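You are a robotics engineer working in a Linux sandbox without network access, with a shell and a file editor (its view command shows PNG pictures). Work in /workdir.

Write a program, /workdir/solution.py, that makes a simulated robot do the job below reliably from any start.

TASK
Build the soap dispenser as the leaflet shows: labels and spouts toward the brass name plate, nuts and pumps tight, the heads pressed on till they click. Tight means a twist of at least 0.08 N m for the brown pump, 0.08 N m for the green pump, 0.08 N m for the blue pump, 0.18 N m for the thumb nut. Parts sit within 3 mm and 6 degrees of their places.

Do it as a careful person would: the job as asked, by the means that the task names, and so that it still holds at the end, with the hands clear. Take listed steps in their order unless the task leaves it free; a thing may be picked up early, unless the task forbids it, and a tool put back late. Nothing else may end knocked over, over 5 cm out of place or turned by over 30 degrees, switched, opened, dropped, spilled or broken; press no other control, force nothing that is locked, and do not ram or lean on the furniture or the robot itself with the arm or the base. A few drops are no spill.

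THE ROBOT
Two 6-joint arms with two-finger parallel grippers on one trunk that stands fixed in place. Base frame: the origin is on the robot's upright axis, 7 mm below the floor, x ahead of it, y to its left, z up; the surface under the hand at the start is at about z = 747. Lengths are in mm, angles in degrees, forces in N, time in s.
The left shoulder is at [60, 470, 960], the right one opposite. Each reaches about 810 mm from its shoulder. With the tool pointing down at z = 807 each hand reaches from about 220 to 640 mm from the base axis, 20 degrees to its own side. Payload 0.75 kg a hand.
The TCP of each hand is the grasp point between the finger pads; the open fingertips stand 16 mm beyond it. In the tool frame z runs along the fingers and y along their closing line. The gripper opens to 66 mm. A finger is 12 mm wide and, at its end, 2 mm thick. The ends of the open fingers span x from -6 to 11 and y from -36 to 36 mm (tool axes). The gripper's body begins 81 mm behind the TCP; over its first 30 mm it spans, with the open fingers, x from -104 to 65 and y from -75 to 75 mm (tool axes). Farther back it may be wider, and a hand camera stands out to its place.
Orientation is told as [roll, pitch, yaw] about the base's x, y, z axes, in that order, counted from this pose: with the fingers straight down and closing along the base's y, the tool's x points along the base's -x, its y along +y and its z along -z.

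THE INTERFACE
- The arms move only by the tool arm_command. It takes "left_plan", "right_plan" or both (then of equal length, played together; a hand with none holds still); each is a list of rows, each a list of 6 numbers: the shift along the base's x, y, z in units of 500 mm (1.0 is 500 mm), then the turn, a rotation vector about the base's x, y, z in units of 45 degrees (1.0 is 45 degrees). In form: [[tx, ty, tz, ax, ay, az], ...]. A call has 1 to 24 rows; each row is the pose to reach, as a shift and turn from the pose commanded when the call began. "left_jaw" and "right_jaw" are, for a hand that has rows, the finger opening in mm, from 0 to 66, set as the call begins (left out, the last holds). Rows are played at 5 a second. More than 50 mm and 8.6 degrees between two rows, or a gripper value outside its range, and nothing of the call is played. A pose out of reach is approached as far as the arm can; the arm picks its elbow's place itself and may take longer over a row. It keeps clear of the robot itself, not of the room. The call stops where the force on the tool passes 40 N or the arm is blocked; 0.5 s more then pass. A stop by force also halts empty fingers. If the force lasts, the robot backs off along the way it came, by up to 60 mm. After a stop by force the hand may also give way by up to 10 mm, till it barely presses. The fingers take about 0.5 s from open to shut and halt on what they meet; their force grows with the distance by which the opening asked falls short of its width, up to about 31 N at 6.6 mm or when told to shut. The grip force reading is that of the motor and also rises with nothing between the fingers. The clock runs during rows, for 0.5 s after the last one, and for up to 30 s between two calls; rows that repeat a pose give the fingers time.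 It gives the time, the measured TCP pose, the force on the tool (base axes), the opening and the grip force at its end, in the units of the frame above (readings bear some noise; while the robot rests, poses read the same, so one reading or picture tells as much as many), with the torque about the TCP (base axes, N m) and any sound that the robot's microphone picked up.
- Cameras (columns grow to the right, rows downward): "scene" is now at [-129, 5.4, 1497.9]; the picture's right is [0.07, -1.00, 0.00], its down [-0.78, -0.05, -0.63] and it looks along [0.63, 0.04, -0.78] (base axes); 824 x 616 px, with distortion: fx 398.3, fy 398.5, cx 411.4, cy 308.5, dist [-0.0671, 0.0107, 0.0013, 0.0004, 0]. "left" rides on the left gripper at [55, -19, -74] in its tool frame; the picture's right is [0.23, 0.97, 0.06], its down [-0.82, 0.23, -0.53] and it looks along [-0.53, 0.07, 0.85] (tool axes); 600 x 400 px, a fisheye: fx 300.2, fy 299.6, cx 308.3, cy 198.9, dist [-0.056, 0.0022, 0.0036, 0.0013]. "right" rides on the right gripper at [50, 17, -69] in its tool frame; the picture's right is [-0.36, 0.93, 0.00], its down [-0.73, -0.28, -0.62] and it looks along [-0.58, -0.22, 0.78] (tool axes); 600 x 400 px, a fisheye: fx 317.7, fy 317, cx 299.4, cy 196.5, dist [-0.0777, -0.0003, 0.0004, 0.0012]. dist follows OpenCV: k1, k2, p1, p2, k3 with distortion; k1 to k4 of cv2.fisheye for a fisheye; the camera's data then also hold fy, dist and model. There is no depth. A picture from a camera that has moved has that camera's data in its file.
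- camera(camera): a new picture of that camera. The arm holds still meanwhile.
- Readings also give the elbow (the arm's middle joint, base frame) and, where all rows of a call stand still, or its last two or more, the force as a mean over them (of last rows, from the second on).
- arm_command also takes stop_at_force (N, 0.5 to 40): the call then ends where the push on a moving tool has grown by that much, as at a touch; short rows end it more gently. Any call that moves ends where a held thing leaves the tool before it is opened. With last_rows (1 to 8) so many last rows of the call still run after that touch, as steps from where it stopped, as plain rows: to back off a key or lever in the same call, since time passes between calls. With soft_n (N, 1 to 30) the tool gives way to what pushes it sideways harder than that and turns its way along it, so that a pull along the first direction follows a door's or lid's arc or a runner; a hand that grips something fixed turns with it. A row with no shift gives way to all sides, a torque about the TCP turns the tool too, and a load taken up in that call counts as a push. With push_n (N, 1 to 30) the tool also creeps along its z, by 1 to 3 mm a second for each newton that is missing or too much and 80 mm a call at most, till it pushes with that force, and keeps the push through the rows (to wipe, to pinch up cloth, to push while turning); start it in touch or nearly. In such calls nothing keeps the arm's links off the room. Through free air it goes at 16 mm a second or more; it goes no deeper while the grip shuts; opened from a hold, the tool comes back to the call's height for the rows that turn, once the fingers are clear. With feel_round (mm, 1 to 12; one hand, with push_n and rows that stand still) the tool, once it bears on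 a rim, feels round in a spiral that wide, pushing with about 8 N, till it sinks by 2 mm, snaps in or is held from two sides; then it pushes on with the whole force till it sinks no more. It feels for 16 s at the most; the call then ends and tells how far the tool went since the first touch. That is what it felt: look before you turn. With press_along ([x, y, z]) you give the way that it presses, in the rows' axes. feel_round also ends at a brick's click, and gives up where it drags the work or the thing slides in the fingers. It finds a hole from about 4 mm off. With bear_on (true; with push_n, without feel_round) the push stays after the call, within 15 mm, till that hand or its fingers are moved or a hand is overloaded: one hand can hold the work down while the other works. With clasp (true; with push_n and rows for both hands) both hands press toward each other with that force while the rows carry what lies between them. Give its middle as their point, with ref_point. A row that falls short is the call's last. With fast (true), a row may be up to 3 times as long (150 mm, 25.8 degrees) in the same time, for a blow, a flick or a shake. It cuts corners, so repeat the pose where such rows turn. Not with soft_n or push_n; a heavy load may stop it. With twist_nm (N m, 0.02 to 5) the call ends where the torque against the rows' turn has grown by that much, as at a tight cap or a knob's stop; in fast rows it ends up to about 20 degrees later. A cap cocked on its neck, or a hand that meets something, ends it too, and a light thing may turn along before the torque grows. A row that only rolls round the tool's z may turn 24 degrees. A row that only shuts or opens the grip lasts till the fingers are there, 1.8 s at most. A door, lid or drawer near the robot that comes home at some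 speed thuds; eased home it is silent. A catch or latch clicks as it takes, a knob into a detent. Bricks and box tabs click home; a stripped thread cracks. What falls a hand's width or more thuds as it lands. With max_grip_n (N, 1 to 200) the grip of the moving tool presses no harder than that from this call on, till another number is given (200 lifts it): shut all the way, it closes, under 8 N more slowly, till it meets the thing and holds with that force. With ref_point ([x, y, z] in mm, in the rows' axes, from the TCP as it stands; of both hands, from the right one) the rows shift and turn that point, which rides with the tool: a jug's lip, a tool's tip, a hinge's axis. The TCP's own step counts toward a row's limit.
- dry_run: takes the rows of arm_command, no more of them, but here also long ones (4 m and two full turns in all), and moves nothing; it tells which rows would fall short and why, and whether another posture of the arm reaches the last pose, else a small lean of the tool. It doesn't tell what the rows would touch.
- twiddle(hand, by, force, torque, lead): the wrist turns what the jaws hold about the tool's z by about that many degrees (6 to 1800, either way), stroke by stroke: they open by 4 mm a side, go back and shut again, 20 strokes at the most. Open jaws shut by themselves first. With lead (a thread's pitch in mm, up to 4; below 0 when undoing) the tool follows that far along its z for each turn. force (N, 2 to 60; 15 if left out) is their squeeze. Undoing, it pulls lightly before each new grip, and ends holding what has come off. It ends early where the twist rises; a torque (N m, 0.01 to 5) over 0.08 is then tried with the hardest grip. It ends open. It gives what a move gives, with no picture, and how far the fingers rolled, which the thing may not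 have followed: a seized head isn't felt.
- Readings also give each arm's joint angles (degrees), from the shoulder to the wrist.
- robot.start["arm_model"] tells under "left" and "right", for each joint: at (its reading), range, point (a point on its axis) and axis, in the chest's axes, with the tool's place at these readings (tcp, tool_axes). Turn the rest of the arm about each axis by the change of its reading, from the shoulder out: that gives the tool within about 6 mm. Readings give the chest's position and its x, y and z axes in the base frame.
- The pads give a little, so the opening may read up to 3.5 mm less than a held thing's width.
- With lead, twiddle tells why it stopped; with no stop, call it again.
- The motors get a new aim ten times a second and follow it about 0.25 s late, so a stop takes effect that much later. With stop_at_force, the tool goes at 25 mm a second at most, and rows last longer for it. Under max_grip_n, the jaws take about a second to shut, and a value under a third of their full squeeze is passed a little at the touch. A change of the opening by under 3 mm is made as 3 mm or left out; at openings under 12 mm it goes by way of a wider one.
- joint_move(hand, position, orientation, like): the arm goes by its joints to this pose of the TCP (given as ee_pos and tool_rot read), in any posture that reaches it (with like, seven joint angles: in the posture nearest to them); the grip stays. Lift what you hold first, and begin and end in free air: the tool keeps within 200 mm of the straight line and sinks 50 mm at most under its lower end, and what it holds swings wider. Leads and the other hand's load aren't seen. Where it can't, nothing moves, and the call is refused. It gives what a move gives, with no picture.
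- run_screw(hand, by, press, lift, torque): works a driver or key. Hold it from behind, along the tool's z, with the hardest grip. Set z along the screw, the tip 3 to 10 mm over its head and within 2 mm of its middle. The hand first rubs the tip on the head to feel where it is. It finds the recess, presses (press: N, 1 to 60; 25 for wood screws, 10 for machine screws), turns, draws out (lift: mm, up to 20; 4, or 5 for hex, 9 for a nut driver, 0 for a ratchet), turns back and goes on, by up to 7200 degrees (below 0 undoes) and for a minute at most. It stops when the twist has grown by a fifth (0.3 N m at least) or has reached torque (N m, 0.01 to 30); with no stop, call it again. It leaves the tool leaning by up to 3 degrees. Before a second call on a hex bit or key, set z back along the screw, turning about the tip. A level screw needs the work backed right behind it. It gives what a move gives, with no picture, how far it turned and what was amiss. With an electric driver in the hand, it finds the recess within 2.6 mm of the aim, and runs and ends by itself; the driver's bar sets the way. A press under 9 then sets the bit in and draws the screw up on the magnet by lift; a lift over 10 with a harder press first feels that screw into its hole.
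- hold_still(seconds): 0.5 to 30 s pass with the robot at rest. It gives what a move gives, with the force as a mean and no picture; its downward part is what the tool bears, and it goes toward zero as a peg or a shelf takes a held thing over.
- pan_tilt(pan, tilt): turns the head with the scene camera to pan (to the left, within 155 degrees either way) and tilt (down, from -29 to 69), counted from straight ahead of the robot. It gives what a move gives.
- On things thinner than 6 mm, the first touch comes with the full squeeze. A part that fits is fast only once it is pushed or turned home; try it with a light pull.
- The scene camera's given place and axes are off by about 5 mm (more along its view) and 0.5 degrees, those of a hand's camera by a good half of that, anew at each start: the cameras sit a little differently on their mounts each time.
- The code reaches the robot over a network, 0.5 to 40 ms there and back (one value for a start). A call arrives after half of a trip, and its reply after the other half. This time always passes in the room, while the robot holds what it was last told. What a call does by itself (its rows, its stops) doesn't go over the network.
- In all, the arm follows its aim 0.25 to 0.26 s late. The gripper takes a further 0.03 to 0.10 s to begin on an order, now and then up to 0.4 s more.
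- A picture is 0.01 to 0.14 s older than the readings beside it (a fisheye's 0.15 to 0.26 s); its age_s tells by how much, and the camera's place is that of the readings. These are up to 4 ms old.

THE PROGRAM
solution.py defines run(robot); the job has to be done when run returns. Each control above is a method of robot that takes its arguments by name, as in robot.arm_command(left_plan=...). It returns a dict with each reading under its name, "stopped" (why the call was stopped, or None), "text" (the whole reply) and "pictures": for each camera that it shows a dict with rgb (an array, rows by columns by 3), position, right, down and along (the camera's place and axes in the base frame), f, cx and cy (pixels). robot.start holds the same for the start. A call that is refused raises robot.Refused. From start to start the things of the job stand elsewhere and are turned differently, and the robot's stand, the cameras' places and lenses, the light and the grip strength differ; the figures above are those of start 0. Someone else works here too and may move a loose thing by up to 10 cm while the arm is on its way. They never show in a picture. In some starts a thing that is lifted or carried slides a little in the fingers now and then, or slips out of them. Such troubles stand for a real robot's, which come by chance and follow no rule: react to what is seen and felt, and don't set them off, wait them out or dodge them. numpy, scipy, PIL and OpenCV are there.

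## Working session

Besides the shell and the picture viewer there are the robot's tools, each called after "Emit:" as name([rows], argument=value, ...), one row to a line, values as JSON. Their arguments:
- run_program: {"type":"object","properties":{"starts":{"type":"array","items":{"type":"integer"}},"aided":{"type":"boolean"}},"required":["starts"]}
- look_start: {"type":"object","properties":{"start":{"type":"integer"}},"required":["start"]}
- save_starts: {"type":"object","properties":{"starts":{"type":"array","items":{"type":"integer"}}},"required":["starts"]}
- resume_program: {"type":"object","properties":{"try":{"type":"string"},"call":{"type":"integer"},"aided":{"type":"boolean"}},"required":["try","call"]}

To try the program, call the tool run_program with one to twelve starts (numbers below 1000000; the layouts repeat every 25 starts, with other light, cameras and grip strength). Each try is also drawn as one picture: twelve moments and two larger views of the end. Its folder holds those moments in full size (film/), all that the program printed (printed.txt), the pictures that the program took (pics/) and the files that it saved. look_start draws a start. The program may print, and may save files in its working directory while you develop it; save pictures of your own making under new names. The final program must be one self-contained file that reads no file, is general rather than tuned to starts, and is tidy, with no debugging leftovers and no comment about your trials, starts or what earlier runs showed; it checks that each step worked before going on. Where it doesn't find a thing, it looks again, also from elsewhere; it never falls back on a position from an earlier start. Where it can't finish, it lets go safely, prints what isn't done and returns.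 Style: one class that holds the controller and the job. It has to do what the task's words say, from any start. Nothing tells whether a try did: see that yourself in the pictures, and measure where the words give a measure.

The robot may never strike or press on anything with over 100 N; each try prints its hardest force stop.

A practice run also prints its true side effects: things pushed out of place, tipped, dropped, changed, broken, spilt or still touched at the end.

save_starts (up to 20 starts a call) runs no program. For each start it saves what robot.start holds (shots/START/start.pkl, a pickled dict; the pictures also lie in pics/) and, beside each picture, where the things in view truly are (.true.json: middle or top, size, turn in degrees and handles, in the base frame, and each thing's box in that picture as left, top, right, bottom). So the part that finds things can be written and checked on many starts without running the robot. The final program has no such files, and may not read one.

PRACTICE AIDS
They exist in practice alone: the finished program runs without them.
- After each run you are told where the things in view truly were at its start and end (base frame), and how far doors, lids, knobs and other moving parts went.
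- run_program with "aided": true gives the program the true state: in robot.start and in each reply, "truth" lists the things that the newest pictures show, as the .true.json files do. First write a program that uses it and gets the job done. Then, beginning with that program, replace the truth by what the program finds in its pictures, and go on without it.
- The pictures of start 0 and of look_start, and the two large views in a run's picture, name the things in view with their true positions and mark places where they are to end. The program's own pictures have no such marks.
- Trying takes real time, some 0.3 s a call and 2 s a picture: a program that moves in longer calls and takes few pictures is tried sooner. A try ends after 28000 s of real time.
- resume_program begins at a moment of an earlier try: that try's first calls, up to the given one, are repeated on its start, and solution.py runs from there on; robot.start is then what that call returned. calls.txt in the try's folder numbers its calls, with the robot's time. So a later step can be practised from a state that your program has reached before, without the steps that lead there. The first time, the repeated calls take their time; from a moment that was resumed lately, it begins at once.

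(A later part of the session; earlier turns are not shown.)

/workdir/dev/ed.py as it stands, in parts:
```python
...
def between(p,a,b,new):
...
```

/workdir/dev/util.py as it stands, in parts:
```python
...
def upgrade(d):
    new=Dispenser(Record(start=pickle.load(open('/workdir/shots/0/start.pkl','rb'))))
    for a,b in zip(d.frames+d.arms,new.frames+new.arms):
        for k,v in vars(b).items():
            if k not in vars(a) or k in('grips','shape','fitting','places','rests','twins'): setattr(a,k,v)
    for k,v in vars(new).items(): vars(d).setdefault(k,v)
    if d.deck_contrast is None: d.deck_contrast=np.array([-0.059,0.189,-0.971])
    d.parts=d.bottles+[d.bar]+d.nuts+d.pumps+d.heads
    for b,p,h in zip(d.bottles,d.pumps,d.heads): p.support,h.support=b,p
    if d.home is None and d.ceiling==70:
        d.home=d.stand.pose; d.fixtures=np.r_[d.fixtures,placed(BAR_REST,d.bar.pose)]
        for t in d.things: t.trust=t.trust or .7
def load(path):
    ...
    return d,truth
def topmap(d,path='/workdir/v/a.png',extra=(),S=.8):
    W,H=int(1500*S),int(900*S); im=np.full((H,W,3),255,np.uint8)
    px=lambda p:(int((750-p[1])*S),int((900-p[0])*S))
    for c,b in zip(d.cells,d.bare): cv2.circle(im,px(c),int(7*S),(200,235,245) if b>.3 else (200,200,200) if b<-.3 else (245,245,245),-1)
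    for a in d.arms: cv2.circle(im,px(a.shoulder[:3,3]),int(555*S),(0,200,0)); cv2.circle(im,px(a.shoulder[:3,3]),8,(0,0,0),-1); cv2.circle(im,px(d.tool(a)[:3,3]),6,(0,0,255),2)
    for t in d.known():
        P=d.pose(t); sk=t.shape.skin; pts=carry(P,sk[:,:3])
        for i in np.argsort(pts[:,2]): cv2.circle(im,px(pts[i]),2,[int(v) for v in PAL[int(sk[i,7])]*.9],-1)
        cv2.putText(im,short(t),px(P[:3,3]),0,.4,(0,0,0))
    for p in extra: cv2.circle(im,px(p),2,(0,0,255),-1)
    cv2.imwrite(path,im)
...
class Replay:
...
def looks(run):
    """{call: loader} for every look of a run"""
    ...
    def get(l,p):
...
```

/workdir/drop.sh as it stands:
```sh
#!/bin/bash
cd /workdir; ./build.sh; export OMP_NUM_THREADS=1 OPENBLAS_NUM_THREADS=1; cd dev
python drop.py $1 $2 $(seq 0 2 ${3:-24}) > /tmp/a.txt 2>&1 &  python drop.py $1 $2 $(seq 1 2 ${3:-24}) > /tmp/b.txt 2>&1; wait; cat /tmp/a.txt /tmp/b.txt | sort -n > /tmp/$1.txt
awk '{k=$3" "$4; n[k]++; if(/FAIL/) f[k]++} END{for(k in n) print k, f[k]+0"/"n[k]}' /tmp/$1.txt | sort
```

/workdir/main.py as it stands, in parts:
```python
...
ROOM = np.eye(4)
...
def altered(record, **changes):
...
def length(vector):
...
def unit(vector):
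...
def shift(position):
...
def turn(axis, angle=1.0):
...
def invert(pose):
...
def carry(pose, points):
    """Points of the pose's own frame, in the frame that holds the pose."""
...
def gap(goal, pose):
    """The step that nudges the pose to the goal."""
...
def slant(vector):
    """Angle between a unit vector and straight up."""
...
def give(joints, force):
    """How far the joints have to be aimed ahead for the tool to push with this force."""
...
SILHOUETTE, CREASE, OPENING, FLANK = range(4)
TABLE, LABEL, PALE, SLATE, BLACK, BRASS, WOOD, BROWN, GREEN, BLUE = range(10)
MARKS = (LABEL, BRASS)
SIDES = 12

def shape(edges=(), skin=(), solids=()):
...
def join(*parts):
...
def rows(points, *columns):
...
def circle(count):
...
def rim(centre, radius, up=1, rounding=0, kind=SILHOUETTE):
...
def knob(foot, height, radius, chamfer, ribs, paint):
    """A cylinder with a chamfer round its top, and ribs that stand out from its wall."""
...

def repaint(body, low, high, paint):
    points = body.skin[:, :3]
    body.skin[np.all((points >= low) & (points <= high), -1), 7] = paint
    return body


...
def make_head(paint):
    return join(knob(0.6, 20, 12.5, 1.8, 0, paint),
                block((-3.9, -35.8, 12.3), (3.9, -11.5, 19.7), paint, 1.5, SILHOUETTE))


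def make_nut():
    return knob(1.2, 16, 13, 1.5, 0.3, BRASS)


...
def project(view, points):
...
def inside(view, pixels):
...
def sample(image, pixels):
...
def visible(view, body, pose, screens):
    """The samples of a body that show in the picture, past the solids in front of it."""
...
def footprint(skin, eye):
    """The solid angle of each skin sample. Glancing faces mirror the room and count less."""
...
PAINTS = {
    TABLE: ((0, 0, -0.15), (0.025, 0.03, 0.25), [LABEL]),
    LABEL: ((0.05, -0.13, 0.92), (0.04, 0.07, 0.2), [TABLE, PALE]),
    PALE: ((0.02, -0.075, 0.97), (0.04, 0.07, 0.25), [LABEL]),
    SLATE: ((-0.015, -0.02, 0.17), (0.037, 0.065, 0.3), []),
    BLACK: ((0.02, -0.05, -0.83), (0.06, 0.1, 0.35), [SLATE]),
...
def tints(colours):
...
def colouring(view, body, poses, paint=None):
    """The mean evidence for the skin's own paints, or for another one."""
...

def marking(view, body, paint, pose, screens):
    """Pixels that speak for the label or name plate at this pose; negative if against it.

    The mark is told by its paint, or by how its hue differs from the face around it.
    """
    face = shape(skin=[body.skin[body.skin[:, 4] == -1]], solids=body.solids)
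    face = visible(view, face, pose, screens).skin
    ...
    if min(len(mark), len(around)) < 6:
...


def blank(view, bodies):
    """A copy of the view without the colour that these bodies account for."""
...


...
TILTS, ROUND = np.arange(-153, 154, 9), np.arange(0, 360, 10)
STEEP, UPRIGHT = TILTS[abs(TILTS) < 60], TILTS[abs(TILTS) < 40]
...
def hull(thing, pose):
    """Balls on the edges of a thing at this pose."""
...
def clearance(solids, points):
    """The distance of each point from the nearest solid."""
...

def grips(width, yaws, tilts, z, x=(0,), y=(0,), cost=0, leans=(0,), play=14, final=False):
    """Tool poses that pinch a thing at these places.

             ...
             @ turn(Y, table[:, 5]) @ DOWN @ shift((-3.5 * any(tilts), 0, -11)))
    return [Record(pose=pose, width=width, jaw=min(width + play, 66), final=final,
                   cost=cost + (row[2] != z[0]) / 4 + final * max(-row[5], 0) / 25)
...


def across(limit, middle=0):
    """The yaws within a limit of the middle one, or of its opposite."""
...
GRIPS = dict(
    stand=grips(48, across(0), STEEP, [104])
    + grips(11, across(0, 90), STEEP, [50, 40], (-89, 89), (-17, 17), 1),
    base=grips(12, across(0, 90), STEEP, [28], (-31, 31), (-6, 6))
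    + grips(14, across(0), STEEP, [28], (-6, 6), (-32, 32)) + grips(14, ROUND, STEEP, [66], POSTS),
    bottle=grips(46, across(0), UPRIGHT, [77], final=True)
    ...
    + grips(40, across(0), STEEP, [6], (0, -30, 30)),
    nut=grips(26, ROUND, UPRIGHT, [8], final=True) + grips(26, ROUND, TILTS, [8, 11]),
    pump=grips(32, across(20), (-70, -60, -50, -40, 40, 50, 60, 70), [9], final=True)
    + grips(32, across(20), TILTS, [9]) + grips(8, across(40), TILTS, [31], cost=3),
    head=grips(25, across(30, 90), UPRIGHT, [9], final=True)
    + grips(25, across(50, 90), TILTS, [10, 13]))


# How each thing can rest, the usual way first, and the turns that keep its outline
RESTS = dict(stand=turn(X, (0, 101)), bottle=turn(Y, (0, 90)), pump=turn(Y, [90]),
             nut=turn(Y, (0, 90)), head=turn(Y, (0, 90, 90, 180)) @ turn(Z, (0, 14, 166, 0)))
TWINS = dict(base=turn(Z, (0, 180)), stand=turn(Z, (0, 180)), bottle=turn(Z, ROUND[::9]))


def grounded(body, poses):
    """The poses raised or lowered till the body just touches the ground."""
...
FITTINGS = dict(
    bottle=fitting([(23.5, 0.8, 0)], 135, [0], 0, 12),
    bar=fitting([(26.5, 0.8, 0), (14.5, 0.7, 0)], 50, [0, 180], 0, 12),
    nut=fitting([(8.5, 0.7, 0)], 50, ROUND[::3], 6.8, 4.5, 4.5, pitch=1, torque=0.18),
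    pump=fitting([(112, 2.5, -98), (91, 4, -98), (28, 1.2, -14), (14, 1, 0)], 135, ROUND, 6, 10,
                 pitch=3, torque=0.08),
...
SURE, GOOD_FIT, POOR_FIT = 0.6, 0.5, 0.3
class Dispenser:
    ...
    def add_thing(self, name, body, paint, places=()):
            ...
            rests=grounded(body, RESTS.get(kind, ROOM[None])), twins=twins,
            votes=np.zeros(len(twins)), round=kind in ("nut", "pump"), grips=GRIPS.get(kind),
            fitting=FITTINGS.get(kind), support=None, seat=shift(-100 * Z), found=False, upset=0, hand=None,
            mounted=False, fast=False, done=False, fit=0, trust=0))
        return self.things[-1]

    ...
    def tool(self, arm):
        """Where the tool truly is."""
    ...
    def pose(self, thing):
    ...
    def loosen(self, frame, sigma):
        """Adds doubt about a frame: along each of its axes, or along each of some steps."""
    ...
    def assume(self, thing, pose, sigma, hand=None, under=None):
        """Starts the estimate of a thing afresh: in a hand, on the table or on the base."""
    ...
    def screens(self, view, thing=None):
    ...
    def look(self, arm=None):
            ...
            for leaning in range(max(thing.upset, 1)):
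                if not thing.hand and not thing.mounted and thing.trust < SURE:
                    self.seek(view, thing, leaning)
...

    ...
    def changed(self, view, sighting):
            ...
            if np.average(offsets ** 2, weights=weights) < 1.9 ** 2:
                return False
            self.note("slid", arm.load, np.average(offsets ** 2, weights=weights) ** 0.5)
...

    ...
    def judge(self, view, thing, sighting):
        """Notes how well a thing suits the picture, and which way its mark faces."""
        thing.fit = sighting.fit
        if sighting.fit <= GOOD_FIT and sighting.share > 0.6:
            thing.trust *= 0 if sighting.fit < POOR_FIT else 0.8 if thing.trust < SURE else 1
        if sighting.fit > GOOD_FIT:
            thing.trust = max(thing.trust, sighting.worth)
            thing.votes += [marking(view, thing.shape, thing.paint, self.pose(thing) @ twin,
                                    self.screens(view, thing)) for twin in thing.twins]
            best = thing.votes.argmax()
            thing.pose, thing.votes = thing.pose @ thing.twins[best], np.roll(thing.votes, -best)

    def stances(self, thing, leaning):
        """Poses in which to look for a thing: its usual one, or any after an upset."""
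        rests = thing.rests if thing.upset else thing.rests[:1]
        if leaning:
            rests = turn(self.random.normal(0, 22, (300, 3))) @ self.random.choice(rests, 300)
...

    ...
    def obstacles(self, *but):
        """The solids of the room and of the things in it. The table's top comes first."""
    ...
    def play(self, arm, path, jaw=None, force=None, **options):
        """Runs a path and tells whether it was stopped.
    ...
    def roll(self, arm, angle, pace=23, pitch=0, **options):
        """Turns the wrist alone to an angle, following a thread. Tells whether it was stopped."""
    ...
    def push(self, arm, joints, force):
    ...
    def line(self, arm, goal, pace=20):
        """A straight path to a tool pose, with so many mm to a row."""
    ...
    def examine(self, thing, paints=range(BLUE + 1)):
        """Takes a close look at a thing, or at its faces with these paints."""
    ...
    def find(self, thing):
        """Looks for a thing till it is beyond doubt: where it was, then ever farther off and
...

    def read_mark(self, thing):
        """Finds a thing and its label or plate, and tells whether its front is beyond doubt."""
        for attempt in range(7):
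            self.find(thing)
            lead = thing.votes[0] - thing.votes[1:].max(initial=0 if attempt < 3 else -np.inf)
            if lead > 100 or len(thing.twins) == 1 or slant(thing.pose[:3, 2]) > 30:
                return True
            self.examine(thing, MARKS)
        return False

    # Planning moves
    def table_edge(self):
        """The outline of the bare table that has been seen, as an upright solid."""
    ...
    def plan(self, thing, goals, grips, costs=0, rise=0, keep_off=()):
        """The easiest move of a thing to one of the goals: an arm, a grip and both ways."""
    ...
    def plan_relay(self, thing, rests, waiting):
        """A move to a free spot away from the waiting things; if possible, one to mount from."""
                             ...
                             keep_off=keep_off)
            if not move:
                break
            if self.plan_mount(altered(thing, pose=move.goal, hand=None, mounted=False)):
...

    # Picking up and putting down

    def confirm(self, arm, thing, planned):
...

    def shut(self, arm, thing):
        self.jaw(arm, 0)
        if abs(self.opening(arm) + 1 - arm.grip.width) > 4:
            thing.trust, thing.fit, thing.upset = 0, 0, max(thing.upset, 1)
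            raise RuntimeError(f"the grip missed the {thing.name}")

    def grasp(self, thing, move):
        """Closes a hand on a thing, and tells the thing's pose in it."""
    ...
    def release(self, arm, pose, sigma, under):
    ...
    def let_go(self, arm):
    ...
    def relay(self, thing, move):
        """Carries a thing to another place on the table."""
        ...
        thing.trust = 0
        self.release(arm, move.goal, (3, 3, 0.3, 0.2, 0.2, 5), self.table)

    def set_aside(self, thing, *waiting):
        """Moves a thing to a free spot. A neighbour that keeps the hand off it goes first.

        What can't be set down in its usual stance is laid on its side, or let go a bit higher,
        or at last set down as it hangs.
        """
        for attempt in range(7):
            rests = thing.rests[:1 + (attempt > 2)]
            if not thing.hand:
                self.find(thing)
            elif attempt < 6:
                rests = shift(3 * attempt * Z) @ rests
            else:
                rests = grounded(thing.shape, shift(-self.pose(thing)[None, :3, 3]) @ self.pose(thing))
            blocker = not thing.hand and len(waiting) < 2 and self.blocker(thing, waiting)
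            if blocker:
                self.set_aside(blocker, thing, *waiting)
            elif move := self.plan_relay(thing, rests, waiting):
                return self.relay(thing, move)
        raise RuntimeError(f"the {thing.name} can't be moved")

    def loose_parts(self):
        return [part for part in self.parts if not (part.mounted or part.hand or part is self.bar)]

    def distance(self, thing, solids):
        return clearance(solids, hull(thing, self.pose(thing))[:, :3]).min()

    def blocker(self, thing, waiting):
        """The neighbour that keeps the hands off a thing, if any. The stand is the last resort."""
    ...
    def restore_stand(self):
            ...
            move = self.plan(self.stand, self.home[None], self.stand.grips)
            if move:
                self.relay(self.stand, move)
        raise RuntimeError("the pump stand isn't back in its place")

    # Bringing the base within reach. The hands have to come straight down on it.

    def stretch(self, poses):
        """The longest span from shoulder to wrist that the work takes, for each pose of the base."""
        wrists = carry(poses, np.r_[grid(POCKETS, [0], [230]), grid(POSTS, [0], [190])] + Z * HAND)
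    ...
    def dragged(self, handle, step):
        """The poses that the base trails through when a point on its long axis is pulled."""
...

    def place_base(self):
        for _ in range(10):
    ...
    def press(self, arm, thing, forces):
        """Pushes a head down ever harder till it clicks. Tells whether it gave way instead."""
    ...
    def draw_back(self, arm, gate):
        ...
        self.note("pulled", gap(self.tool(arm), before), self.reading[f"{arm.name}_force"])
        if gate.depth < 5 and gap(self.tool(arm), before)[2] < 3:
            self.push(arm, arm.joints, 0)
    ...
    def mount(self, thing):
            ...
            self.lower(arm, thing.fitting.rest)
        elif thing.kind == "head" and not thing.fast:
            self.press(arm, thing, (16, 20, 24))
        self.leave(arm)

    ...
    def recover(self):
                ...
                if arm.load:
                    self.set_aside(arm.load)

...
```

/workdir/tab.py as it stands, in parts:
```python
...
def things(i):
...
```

```bash
cd /workdir && for x in 034_start0:156 034_start11:218 034_start3:170 034_start3:373 034_start3:451 035_start5:125 036_start12:309 036_start13:319 036_start15:195 036_start15:683 036_start18:131 039_start49:164; do r=${x%:*}; n=${x#*:}; echo "$x $(./lq $r $((n-40)) $n | grep gripped | tail -1 | cut -c1-34) | $(python dev/calls.py $r $n $n | cut -c1-100)"; done; grep -c slid runs/043*/dev.txt | tr '\n' ' '; grep -h ' slid ' runs/043*/dev.txt | tr -s ' ' | tr '\n' ';'
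```

```text
034_start0:156 [154] gripped green bottle 46.9 [  | 156 l 239.8 7 [-0.1, 0.5, 66.5, -0.1, -0.7, -0.7] pos [416.8, 291.0, 896.0] F [1.3, -1.6, 1.7] op 0.
034_start11:218 [213] gripped lock bar 39.4 [-0.49 | 218 r 370.1 13 [47.6, -61.0, -84.4, 3.0, 1.0, -50.6] pos [391.1, -209.7, 993.4] F [4.3, 3.1, 2.3] op
034_start3:170 [168] gripped blue bottle 46.8 [ 0 | 170 l 272.4 7 [-0.6, -0.2, 64.2, 0.0, -0.4, 0.2] pos [495.0, 570.0, 888.3] F [-1.6, -0.1, -1.3] op 0
034_start3:373 [371] gripped second nut 24.5 [-1. | 373 r 576.0 7 [2.9, 0.3, 67.5, 0.0, -0.9, 0.2] pos [517.0, -381.1, 809.2] F [-4.6, -0.4, 0.7] op 0.0
034_start3:451 [425] gripped second nut 24.8 [ 0. | 451 l 693.5 15 [-104.9, 37.3, -46.3, 0.8, -6.2, -82.0] pos [368.6, 179.6, 835.4] F [1.9, -2.3, -0.1]
035_start5:125 [119] gripped pump stand 47.6 [-0. | 125 r 226.6 11 [-88.4, 69.6, -16.7, 4.2, 0.5, -57.7] pos [464.1, -309.4, 919.6] F [-2.3, -1.2, -1.4]
036_start12:309 [304] gripped lock bar 39.2 [-0.83 | 309 l 501.1 15 [-11.9, -16.9, 121.7, 0.7, -2.2, -65.1] pos [289.9, 304.9, 942.4] F [-0.4, 0.3, -1.0]
036_start13:319 [317] gripped first nut 24.8 [-1.6 | 319 r 511.6 5 [-0.6, -1.6, 45.5, -0.2, -0.3, -0.3] pos [405.9, -108.1, 818.7] F [0.9, 1.0, 0.4] op 0
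036_start15:195 [193] gripped lock bar 39.4 [-0.12 | 195 l 332.8 5 [-0.6, 1.0, 46.0, 0.2, 0.1, 0.2] pos [335.7, 279.1, 823.1] F [-1.6, 1.7, 0.4] op 0.0  
036_start15:683 [681] gripped blue pump 30.4 [ 0.0 | 683 r 1046.0 5 [2.2, 0.4, 48.6, -0.1, -0.8, 0.7] pos [608.1, -448.6, 817.2] F [3.8, 0.2, 0.6] op 0.0
036_start18:131 [129] gripped base 13.7 [-0.39 1.2 | 131 l 226.6 7 [-3.1, -10.3, 17.9, -2.4, -0.8, -0.3] pos [376.5, 45.7, 817.2] F [0.1, 0.3, 0.4] op 0.
039_start49:164 [162] gripped green bottle 20.7 [- | 164 l 301.6 5 [-0.2, 0.3, 48.0, -0.2, -0.5, 0.0] pos [576.0, 336.3, 907.6] F [6.2, -1.4, 0.5] op 0.0
runs/043_start50/dev.txt:1 runs/043_start51/dev.txt:2 runs/043_start54/dev.txt:5 runs/043_start59/dev.txt:4 runs/043_start62/dev.txt:4 runs/043_start63/dev.txt:7 runs/043_start64/dev.txt:3 runs/043_start65/dev.txt:0 runs/043_start68/dev.txt:3 runs/043_start69/dev.txt:4 runs/043_start71/dev.txt:4 runs/043_start73/dev.txt:2 [293] slid first nut 3.7;[460] slid second nut 19.2;Trouble: the second nut has slid in the fingers;[130] slid pump stand 8.9;[230] slid blue bottle 2.2;[255] slid lock bar 3.8;[631] slid green pump 2.8;[822] slid brown head 2.2;[303] slid first nut 3.0;Trouble: the first nut has slid in the fingers;[570] slid brown pump 6.6;[572] slid brown pump 5.1;[301] slid brown bottle 5.7;[342] slid green bottle 2.1;[372] slid blue bottle 2.0;[706] slid brown pump 2.2;[182] slid brown bottle 9.4;[227] slid green bottle 4.1;[230] slid green bottle 2.0;[355] slid first nut 4.2;Trouble: the first nut has slid in the fingers;[454] slid second nut 2.3;Trouble: the blue head has slid in the fingers;[241] slid brown bottle 2.4;[435] slid first nut 2.4;[446] slid first nut 2.5;[168] slid brown head 2.8;[403] slid first nut 2.0;[885] slid brown head 2.8;[233] slid green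 bottle 2.2;[237] slid green bottle 2.5;[337] slid lock bar 34.1;Trouble: the lock bar has slid in the fingers;[234] slid green bottle 1.9;[236] slid green bottle 2.7;[238] slid green bottle 2.7;[465] slid second nut 6.0;[449] slid second nut 1.9;[465] slid second nut 2.7;
```

```bash
cd /workdir && ./lg 043_start50 313 346 | grep 1N | cut -c1-100; cd dev; python - <<'E'
from util import *
out=[]
for r,name,lo,hi in (('043_start50','first nut',313,346),('043_start65','blue head',1028,1052)):
    G=looks(r); K=[k for k in G if lo<k<hi]; P=G[K[-1]]().things[name]
    for n in K:
        v=G[n](); c=project(v,carry(P,8*Z)[None])[0]; R=int(36*v.focal[0]/length(carry(P,8*Z)-v.pose[:3,3]))
        if not inside(v,c) or R<22: continue
        im=cv2.getRectSubPix(v.image,(2*R,2*R),tuple(map(float,c))); im=cv2.resize(im,(260,260),interpolation=cv2.INTER_CUBIC)
        out.append((255*(im.clip(0,255)[...,::-1]/255)**.7).astype(np.uint8).copy()); cv2.putText(out[-1],str(n),(5,15),0,.5,(0,255,255))
while len(out)%5: out.append(out[0]*0)
cv2.imwrite('/workdir/v/a.png',np.vstack([np.hstack(out[i:i+5]) for i in range(0,len(out),5)]))
E
grep -l 'thumb nut' /dev/null; python - <<'E'
import pickle,glob
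for f in sorted(glob.glob('/workdir/runs/*/log.pkl')):
    try: L=pickle.load(open(f,'rb'))
    except Exception: continue
    S={}
    for l in L:
        if l[1]=='camera':
            for t in l[3].get('truth',[]):
                if t.get('tilt',0)>70 and any(k in t['name'] for k in('nut','head','bottle','lock','stand')): S.setdefault((t['name'],round(t['tilt'],-1)),[]).append(l[0])
    if S: print(f.split('/')[3],{k:(v[0],v[-1],len(v)) for k,v in S.items()})
E
```

```text
[317] left base:63 bar:79 rB:78 gB:80 1N:?18
[319] left base:58 bar:74 rB:58 gB:62 bB:71 bP:55 1N:?14
[321] left lf:75 base:68 bar:75 rB:82 gB:77 bB:71 1N:?11
[323] left lf:74 base:66 bar:73 rB:78 gB:69 rP:52 rH:66 1N:?7
[325] left lf:77 base:65 st:53 bar:71 rB:72 gB:66 bB:78 rP:62 rH:72 bH:70 1N:?16
[327] left lf:60 base:66 st:56 bar:73 rP:69 rH:70 gH:60 bH:73 1N:?0 2N:89
[329] left lf:85 base:61 bar:81 rB:71 gB:81 bP:69 rH:69 gH:72 1N:?0 2N:85
[332] scene lf:87 base:71 st:62 bar:74 rB:89 gB:87 bB:84 rP:71 gP:75 bP:69 rH:72 gH:76 bH:74 1N:?0 2
[335] right lf:74 base:73 bar:81 rB:83 gB:86 bB:87 bP:68 rH:67 1N:60
[338] right lf:80 base:74 bar:86 rB:61 1N:61
[345] left base:60 bar:52 rB:66 gB:71 gP:23 1N:72
013_start0 {('blue bottle', 120): (187, 187, 1)}
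034_start0 {('green bottle', 90): (163, 197, 5)}
034_start11 {('lock bar', 180): (224, 616, 112)}
034_start3 {('blue bottle', 90): (174, 192, 5)}
035_start3 {('thumb nut', 90): (247, 431, 51)}
039_start30 {('brown bottle', 100): (900, 932, 11), ('green bottle', 100): (900, 932, 11), ('blue bottle', 100): (900, 932, 11), ('lock bar', 100): (900, 932, 11), ('thumb nut', 100): (900, 932, 22)}
039_start35 {('brown pump head', 90): (841, 1065, 82)}
043_start50 {('thumb nut', 90): (304, 372, 25)}
043_start65 {('blue pump head', 90): (1026, 1079, 21)}
```

View /workdir/v/a.png

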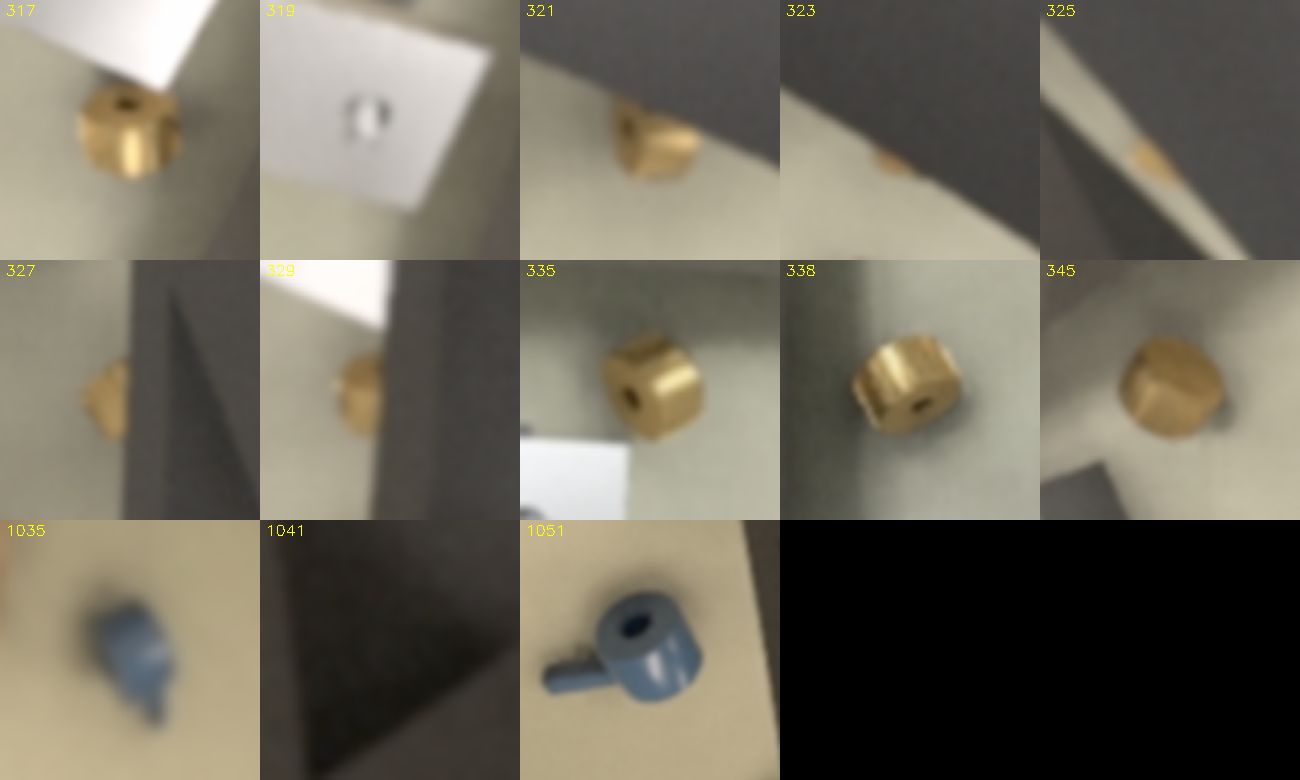

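```bash
cd /workdir && grep -h -B2 pulled runs/039*/dev.txt runs/043*/dev.txt | grep -v -e '^--' -e sunk | tr -s ' ' | paste - - | cut -c1-150; ./e <<'E'
P='src/20_shapes.py'
sub(P,"MARKS = (LABEL, BRASS)\n","")
sub(P,"def repaint(", '''def bore(radius):
    """A dark hole in the underside."""
    skin = rows(circle(SIDES) * radius / 3, (-Z, 3), ((np.pi * radius ** 2 / SIDES, BLACK), 2))
    return join(shape(skin=[skin]), rim(0 * Z, radius, -1, kind=OPENING))


def repaint(''')
sub(P,"knob(0.6, 20, 12.5, 1.8, 0, paint),","knob(0.6, 20, 12.5, 1.8, 0, paint), bore(4.3),")
sub(P,"return knob(1.2, 16, 13, 1.5, 0.3, BRASS)","return join(knob(1.2, 16, 13, 1.5, 0.3, BRASS), bore(3.3))")
P='src/30_vision.py'
between(P,'def marking(','def blank(','''def marking(view, thing, pose, screens):
    """Pixels that speak for the thing's mark at this pose; negative if against it.

    A label or plate is told by its paint, or by how its hue differs from the face around it.
    A hole is told by being darker.
    """
    skin = thing.shape.skin
    face = skin[skin[:, 3:6] @ unit(skin[skin[:, 7] == thing.mark, 3:6].sum(0)) > 0.99]
    face = visible(view, shape(skin=[face], solids=thing.shape.solids), pose, screens).skin
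    mark, around = face[face[:, 7] == thing.mark], face[face[:, 7] == thing.paint]
    if min(len(mark), len(around)) < 6:
        return 0
    seen = [np.median(tints(sample(view.image, project(view, carry(pose, part[:, :3])))), 0)
            for part in (mark, around)]
    expected = np.subtract(PAINTS[thing.mark][0], PAINTS[thing.paint][0]) * (1, 1, 0)
    expected = -Z if thing.mark == BLACK else expected
    contrast = (seen[0] - seen[1]) @ expected / (expected @ expected)
    area = footprint(mark, carry(invert(pose), view.pose[:3, 3])).sum() * view.focal.prod()
    return area * np.clip(4 * contrast - 1.2, colouring(view, shape(skin=[mark]), pose), 1)


''')
P='src/40_hand.py'
sub(P,"def grips(width, yaws, tilts, z, x=(0,), y=(0,), cost=0, leans=(0,), play=14, final=False):","def grips(width, yaws, tilts, z, x=(0,), y=(0,), cost=0, leans=(0,), play=14, leeway=4,\n          final=False):")
sub(P,"jaw=min(width + play, 66), final=final,","jaw=min(width + play, 66), leeway=leeway, final=final,")
sub(P,"    nut=grips(26, ROUND, UPRIGHT, [8], final=True) + grips(26, ROUND, TILTS, [8, 11]),","    nut=grips(26, ROUND, UPRIGHT[2:], [8], final=True) + grips(26, ROUND, TILTS, [8, 11, 5])\n    + grips(16, ROUND, [9], [8], cost=1, leans=(-90, 90)),")
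sub(P,"grips(8, across(40), TILTS, [31], cost=3),","grips(8, across(10), TILTS, [31], cost=3),")
sub(P,'''    head=grips(25, across(30, 90), UPRIGHT, [9], final=True)
    + grips(25, across(50, 90), TILTS, [10, 13]))
''','''    head=grips(25, across(30, 90), UPRIGHT[2:], [9], final=True)
    + grips(25, across(50, 90), TILTS, [10, 13])
    + grips(48, (-14, 14, 166, 194), TILTS, [15, 12], y=[-11.5], cost=2)
    + grips(20, ROUND, [9], [10], cost=2, leans=(-90, 90)))

# Where a part that no grip suits can still be pinched askew: x, z and the greatest width
HANDLES = dict(bottle=[(0, 20, 52), (0, 108, 28)], bar=[(x, 3, 48) for x in (-110, 0, 110)],
               nut=[(0, 8, 30)], pump=[(0, 9, 36)], head=[(0, 10, 30)])
''')
sub(P,'''# How each thing can rest, the usual way first, and the turns that keep its outline
''','''# How each thing can rest, the usual way first, the turns that keep its outline, and the paint
# of the mark that tells these apart
''')
sub(P,"bottle=turn(Z, ROUND[::9]))\n","bottle=turn(Z, ROUND[::9]),\n             nut=np.array([ROOM, shift(16 * Z) @ turn(X, 180)]))\nMARKS = dict(base=BRASS, bottle=LABEL, nut=BLACK)\n")
P='src/50_state.py'
between(P,'            votes=np.zeros(len(twins))','        return self.things[-1]','''            votes=np.zeros(len(twins)), mark=MARKS.get(kind), round=kind in ("nut", "pump"),
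            grips=GRIPS.get(kind), fitting=FITTINGS.get(kind), support=None, seat=shift(-100 * Z),
            found=False, upset=0, hand=None, mounted=False, fast=False, done=False, fit=0, trust=0))
''')
P='src/55_seeing.py'
sub(P,"not thing.mounted and thing.trust < SURE:","not thing.mounted and thing.trust < SURE + 0.15 * bool(thing.upset):")
between(P,'        thing.fit = sighting.fit\n','    def stances','''        thing.fit = sighting.fit
        if sighting.fit <= GOOD_FIT and sighting.share > 0.6:
            thing.trust *= 0 if sighting.fit < POOR_FIT else 0.8 if thing.trust < SURE else 1
        if thing.upset and not thing.hand and sighting.share > 0.6:
            thing.trust = min(thing.trust, sighting.fit + 0.03)
        if sighting.fit > GOOD_FIT:
            thing.trust = max(thing.trust, sighting.worth)
        if sighting.fit > GOOD_FIT and thing.mark and (thing.upset or not thing.round):
            thing.votes += [marking(view, thing, self.pose(thing) @ twin, self.screens(view, thing))
                            for twin in thing.twins]
            best = thing.votes.argmax()
            thing.pose, thing.votes = thing.pose @ thing.twins[best], np.roll(thing.votes, -best)

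''')
P='src/65_finding.py'
between(P,'    def read_mark','        return False','''    def read_mark(self, thing):
        """Finds a thing and its mark, and tells whether it is sure which way round it is."""
        for attempt in range(7):
            self.find(thing)
            lead = thing.votes[0] - thing.votes[1:].max(initial=0 if attempt < 3 else -np.inf)
            matters = thing.upset if thing.round else slant(thing.pose[:3, 2]) < 30
            if not (thing.mark and matters) or lead > (20 if thing.round else 100):
                return True
            self.examine(thing, [thing.mark] + [thing.paint] * thing.round)
''')
P='src/70_handling.py'
sub(P,"arm.grip.width) > 4:","arm.grip.width) > arm.grip.leeway:")
sub(P,"        thing.upset = 0\n        self.assume(thing, pose, sigma, under=under)","        thing.upset = int(under is self.table and thing.upset > 0)\n        self.assume(thing, pose, sigma, under=under)")
sub(P,"        self.release(arm, move.goal, (3, 3, 0.3, 0.2, 0.2, 5), self.table)\n",'''        rest = self.table.pose @ grounded(thing.shape, invert(self.table.pose) @ move.goal)
        self.release(arm, rest, (3, 3, 0.3, 0.2, 0.2, 5), self.table)

    def pull(self, thing, move):
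        """Drags a thing along the table, as hard as that takes."""
        arm, aim = move.arm, move.goal @ invert(self.grasp(thing, move))
        ahead = unit(gap(aim, self.tool(arm))[:3] * (1, 1, 0))
        for force in range(5 * (thing is self.base), 22, 4):
            if gap(aim, self.tool(arm))[:3] @ ahead > 4:
                self.play(arm, self.line(arm, aim, 5) + give(arm.joints, force * ahead))
        self.push(arm, arm.joints, 0)
        thing.pose, thing.trust = shift(gap(self.tool(arm), aim)[:3] * (1, 1, 0)) @ move.goal, 0
        self.loosen(thing, (4, 4, 0, 0, 0, 3))
        arm.haven = self.tool(arm)[:3, 3] + move.way_out.shifts[-1]
        self.let_go(arm)
''')
sub(P,"    # Picking up and putting down\n",'''    def plan_tug(self, thing):
        """A drag of a badly placed part into the open and toward an arm."""
        pinches = [altered(grip, pose=invert(thing.pose) @ shift(carry(thing.pose, (x, 0, z)))
                           @ grip.pose) for x, z, width in HANDLES.get(thing.kind, ())
                   for grip in grips(width, ROUND, TILTS, [1, 5], play=9, leeway=18)]
        steps = np.concatenate([circle(24) * size for size in (35, 80)])
        tracks = shift(np.linspace(0 * steps, steps, 8, axis=1)) @ thing.pose
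        points = carry(tracks, hull(thing, ROOM)[:, :3])
        room = np.minimum(clearance(self.obstacles(thing)[1:], points),
                          -clearance(self.table_edge(), points)).min(-1)
        span = np.min([length(points[:, -1].mean(1) - arm.shoulder[:3, 3]) for arm in self.arms], 0)
        costs = abs(span - 480) / 25 + 8 * np.exp(-room[:, -1] / 30)
        free = room.min(-1) > np.minimum(room[:, 0] - 1, 8)
        return self.plan(thing, tracks[free, -1], pinches, costs[free]) if pinches else None

    # Picking up and putting down
''')
between(P,'    def set_aside','    def loose_parts','''    def set_aside(self, thing, *waiting):
        """Moves a thing to a free spot. A neighbour that keeps the hand off it goes first.

        What can't be set down in its usual stance is laid on its side, or else dragged.
        """
        for attempt in range(7):
            self.find(thing)
            if blocker := len(waiting) < 2 and attempt < 2 and self.blocker(thing, waiting):
                self.set_aside(blocker, thing, *waiting)
            elif move := self.plan_relay(thing, thing.rests[:3 if attempt > 2 else 1], waiting):
                return self.relay(thing, move)
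            elif move := attempt > 3 and self.plan_tug(thing):
                return self.pull(thing, move)
        raise RuntimeError(f"the {thing.name} can't be moved")

    def put_down(self, thing):
        """Frees a hand of its load: in its usual stance, on its side, or at last as it hangs."""
        hanging = grounded(thing.shape, shift(-self.pose(thing)[None, :3, 3]) @ self.pose(thing))
        for rests in (thing.rests[:1], thing.rests, hanging):
            for height in (0, 6, 12):
                if move := self.plan_relay(thing, shift(Z * height) @ rests, ()):
                    return self.relay(thing, move)
                thing.upset = 1
        raise RuntimeError(f"the {thing.name} can't be put down")

''')
P='src/80_job.py'
between(P,'        if not move:\n            blocker = self.blocker(altered(base','    def place_base','''        if move:
            self.pull(base, move)
        elif blocker := self.blocker(altered(base, grips=grips), ()):
            self.set_aside(blocker, base)
        else:
            raise RuntimeError("no hand gets at the base")

''')
sub(P,"self.set_aside(arm.load)","self.put_down(arm.load)")
sub(P,"if gate.depth < 5 and gap(self.tool(arm), before)[2] < 3:","if gate.depth < 5 and length(gap(self.tool(arm), before)[:3] * (0.7, 0.7, 1)) < 3.5:")
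sub(P,'''        elif thing.kind == "head" and not thing.fast:
            self.press(arm, thing, (16, 20, 24))
''','''        elif thing.kind == "head" and not thing.fast and self.press(arm, thing, (16, 20, 24)):
            raise RuntimeError(f"the {thing.name} has slid off its stem")
''')
sub('dev/util.py',"'rests','twins'): setattr(a,k,v)","'rests','twins'): setattr(a,k,v)\n        if hasattr(a,'votes') and len(a.votes)!=len(a.twins): a.votes=b.votes")
E
./build.sh; python -m pyflakes main.py; timeout 560 ./drop.sh drop bottle,bar,nut,pump,head 13
```

```text
[294] truly [-1.87 2.74 22.81 1. 0.25]	[295] pulled [-0.61 0.5 6.97 0.2 0.05 0.05] [0.1, 0.6, -5.8]
[793] truly [ -6. -3.44 111.81 3. -0. ]	[794] pulled [ 0.24 -0.35 8.06 0.28 -0.12 -0.1 ] [1.5, 1.1, -5.5]
[619] truly [ -9.03 -8.02 112.91 1. 0. ]	[620] pulled [-0.83 -0.48 5.2 -0.45 0.1 -0.16] [0.8, -0.2, -3.6]
[628] truly [ -6.71 -9.58 111.91 4. -0. ]	[629] pulled [-0.41 0.32 6.29 0.12 0.29 -0.21] [1.4, 2.0, -4.3]
[637] truly [ -7.88 -8.77 112.91 1. -0. ]	[638] pulled [ 0.7 -0.89 5.78 -0.3 -0.2 0.07] [1.7, 2.6, -4.7]
[646] truly [ -6.71 -9.59 111.91 3. 0. ]	[647] pulled [ 0.9 0.2 8.56 -0.23 -0.26 -0.23] [1.1, 0.4, -4.6]
[205] truly [ 0.04 0.1 22. 1. -0.78]	[206] pulled [-1.51 -0.53 5.78 -0.15 0.51 0.22] [0.9, 0.8, -6.4]
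[289] truly [ 2.67 -0.75 21.93 1. 0.33]	[290] pulled [ 1.41 1.54 8.34 0.18 -0.23 -0.02] [2.0, 1.2, -6.1]
[385] truly [-0.45 -0.29 7.61 5. 0. ]	[386] pulled [-0.52 0.14 6.57 0.25 0.06 0.12] [1.2, -0.9, -5.4]
[496] truly [ 0.57 0.89 13.93 5. 0. ]	[497] pulled [-0.65 -0.76 1.44 -0.36 0.13 -0.31] [0.9, 1.7, -4.9]
[507] truly [ 0.56 0.9 13.93 4. 0. ]	[508] pulled [-0.95 -0.66 3.58 -0.09 0.16 0. ] [1.0, 0.6, -6.3]
[516] truly [-0.83 1.19 13.93 5. 0. ]	[517] pulled [-0.61 0.05 5.64 -0.14 0.23 0.11] [1.1, 3.5, -5.2]
[525] truly [-0.28 0.33 13.93 6. 0. ]	[526] pulled [-0.14 0.64 4.89 0.05 0.01 -0.02] [2.1, 3.9, -5.9]
[534] truly [-0.29 0.33 13.93 4. -0. ]	[535] pulled [-0.12 -1.64 4.79 -0.66 0.04 -0. ] [1.3, 1.5, -5.4]
[545] truly [ 1.64 -0.83 13.93 1. 0. ]	[546] pulled [ 0.04 0.99 8.37 -0.04 0.17 -0.21] [0.7, 1.6, -5.6]
[591] truly [-0.26 0.2 13.94 5. -0. ]	[592] pulled [-0.21 -0.59 0.02 -0.16 0.14 -0.08] [-0.1, 1.9, -4.2]
[608] truly [ 1.38 -2.32 14.94 2. -0. ]	[609] pulled [ 1.76 -1.73 2.58 -0.59 0.08 -0.15] [0.8, 1.7, -5.9]
[619] truly [ 0.58 0.73 13.94 6. -0. ]	[620] pulled [ 0.27 -0.79 4.3 -0.59 0.08 -0.14] [0.7, 0.9, -5.3]
[634] truly [-1.65 0.48 12.94 5. 0. ]	[635] pulled [-1.1 -0.95 3.59 -0.57 0.08 0.14] [1.3, 1.5, -5.4]
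[643] truly [ 0.57 0.73 13.94 5. 0. ]	[644] pulled [ 0.04 0.41 6.11 -0.08 0.14 -0.08] [1.6, 1.2, -4.7]
[706] truly [ 1.66 -0.91 13.94 1. -0. ]	[707] pulled [-0.84 0.72 7.09 -0.41 0.16 0.39] [0.9, 0.9, -5.7]
[715] truly [ 1.95 0.48 13.94 1. -0. ]	[716] pulled [-0.18 0.68 7.63 0.06 0.1 0.07] [1.2, 1.8, -4.7]
[1003] truly [ 0.16 12.8 13.92 44. -12.19]	[1004] pulled [-1.51 1.35 3.08 0.24 0.44 -0.02] [-0.1, -0.2, -5.6]
[167] truly [ 1.58 0.7 21.96 0. 0.9 ]	[168] pulled [-0.45 0.29 6.51 0.05 0.09 0.03] [1.5, -2.6, -5.2]
[836] truly [ 0.8 -5.43 10.07 4. 3.45]	[837] pulled [-1.26 2.12 2.74 0.87 0.51 0.02] [1.0, -0.4, -4.9]
[624] truly [ 0.3 -1.71 13.01 1. -0. ]	[625] pulled [-1.21 -0.47 4.63 -0.07 0.2 -0.18] [4.8, 6.9, -4.8]
[876] truly [-2.27 -1.15 12.94 0. 0. ]	[877] pulled [-0.76 -1.26 6.71 -0.24 0.35 0.01] [3.1, 4.6, -5.3]
[887] truly [-2.14 -3.37 12.94 0. -0. ]	[888] pulled [-0.6 -0.63 6.93 -0.22 -0.07 0.04] [0.3, -0.4, -6.0]
[561] truly [ 1.52 -1.53 12.96 5. 0. ]	[562] pulled [-0.06 0.3 3.25 0.04 0.21 0.06] [1.9, -12.7, -3.7]
[574] truly [ 0.94 0.66 12.97 3. -0. ]	[575] pulled [ 1.23 -0.48 5.41 0.24 -0.07 0.17] [0.9, -1.4, -5.8]
[645] truly [ 0.08 5.47 112.02 4. -0. ]	[646] pulled [-0.85 -1.97 0.68 -1.1 0.47 0.29] [1.5, 1.0, -4.2]
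[652] truly [ 0.28 6.45 112.02 4. 0. ]	[653] pulled [ 0.37 0.14 7.02 -0.06 -0.09 0.06] [1.3, 0.6, -5.3]
[268] truly [-0.74 2.71 25. 2. 0.27]	[269] pulled [ 0. 0.22 5.56 0.21 0.04 -0.05] [7.9, -7.2, -3.0]
[266] truly [ 1.97 0.73 23.96 2. -0.43]	[267] pulled [-1.34 -0.03 6.25 0.1 0.32 0.03] [0.5, -2.1, -5.4]
[277] truly [-0.17 1.35 22.95 3. -0.43]	[278] pulled [-0.55 -0.6 4.65 -0.08 0.11 0.25] [1.9, -2.2, -6.2]
[753] truly [-3.28 1.14 13.18 1. 0. ]	[754] pulled [ 0.92 -2.3 6.64 -0.25 0.36 -0.37] [-0.7, 0.6, -6.0]
[762] truly [-3. 2.08 14.19 2. -0. ]	[763] pulled [ 0.1 1.25 11.06 0.2 0.16 -0.06] [0.7, 0.3, -5.4]
[771] truly [-4.26 1.42 13.19 2. 0. ]	[772] pulled [ 1.08 -0.23 10.4 0.25 -0.36 -0.2 ] [0.7, 1.3, -6.1]
[182] truly [-6.4 -0.16 19.7 9. 0.3 ]	[183] pulled [-0.66 1.74 3.93 0.31 0.07 0.1 ] [0.9, -0.8, -4.8]
[648] truly [ 1.1 2.35 12.99 1. -0. ]	[649] pulled [ 0.25 -0.2 4.78 -0.23 0.21 -0.03] [2.2, 2.1, -5.7]
[1018] truly [-0.9 4.06 11.06 2. 1.46]	[1019] pulled [-1.73 6.83 2.22 0.94 1.32 0.45] [0.3, -0.4, -6.0]
[506] truly [-2.23 1.66 8.28 2. 0. ]	[507] pulled [ 1.75 1.1 12.69 0.09 -0.27 -0.04] [3.2, 5.8, -4.1]
[528] truly [-0.2 2.38 6.29 0. -0. ]	[529] pulled [-2.82 -0.31 1.26 -0.25 0.79 0.19] [-0.4, -3.6, -13.9]
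[231] truly [ 1.08 0.93 22. 1. 0.54]	[232] pulled [ 0.11 -1.45 12.55 -0.69 -0.26 -0.06] [1.0, -1.2, -5.7]
[252] truly [ 3.1 0.82 24. 1. -0.46]	[253] pulled [ 0.36 -0.54 12.45 -0.3 -0.21 -0.08] [1.7, -1.3, -6.0]
[263] truly [ 1.1 0.94 22. 1. -0.46]	[264] pulled [-0.54 -1.33 11.26 -0.09 -0.19 -0.1 ] [0.2, -0.6, -5.5]
bar 0 6/14
bottle 0 0/32
bottle 1 3/10
head 0 0/7
head 1 1/12
head 2 0/13
head 3 4/10
nut 0 0/8
nut 1 2/20
pump 0 2/42
python3.13: No module named pyflakes
```

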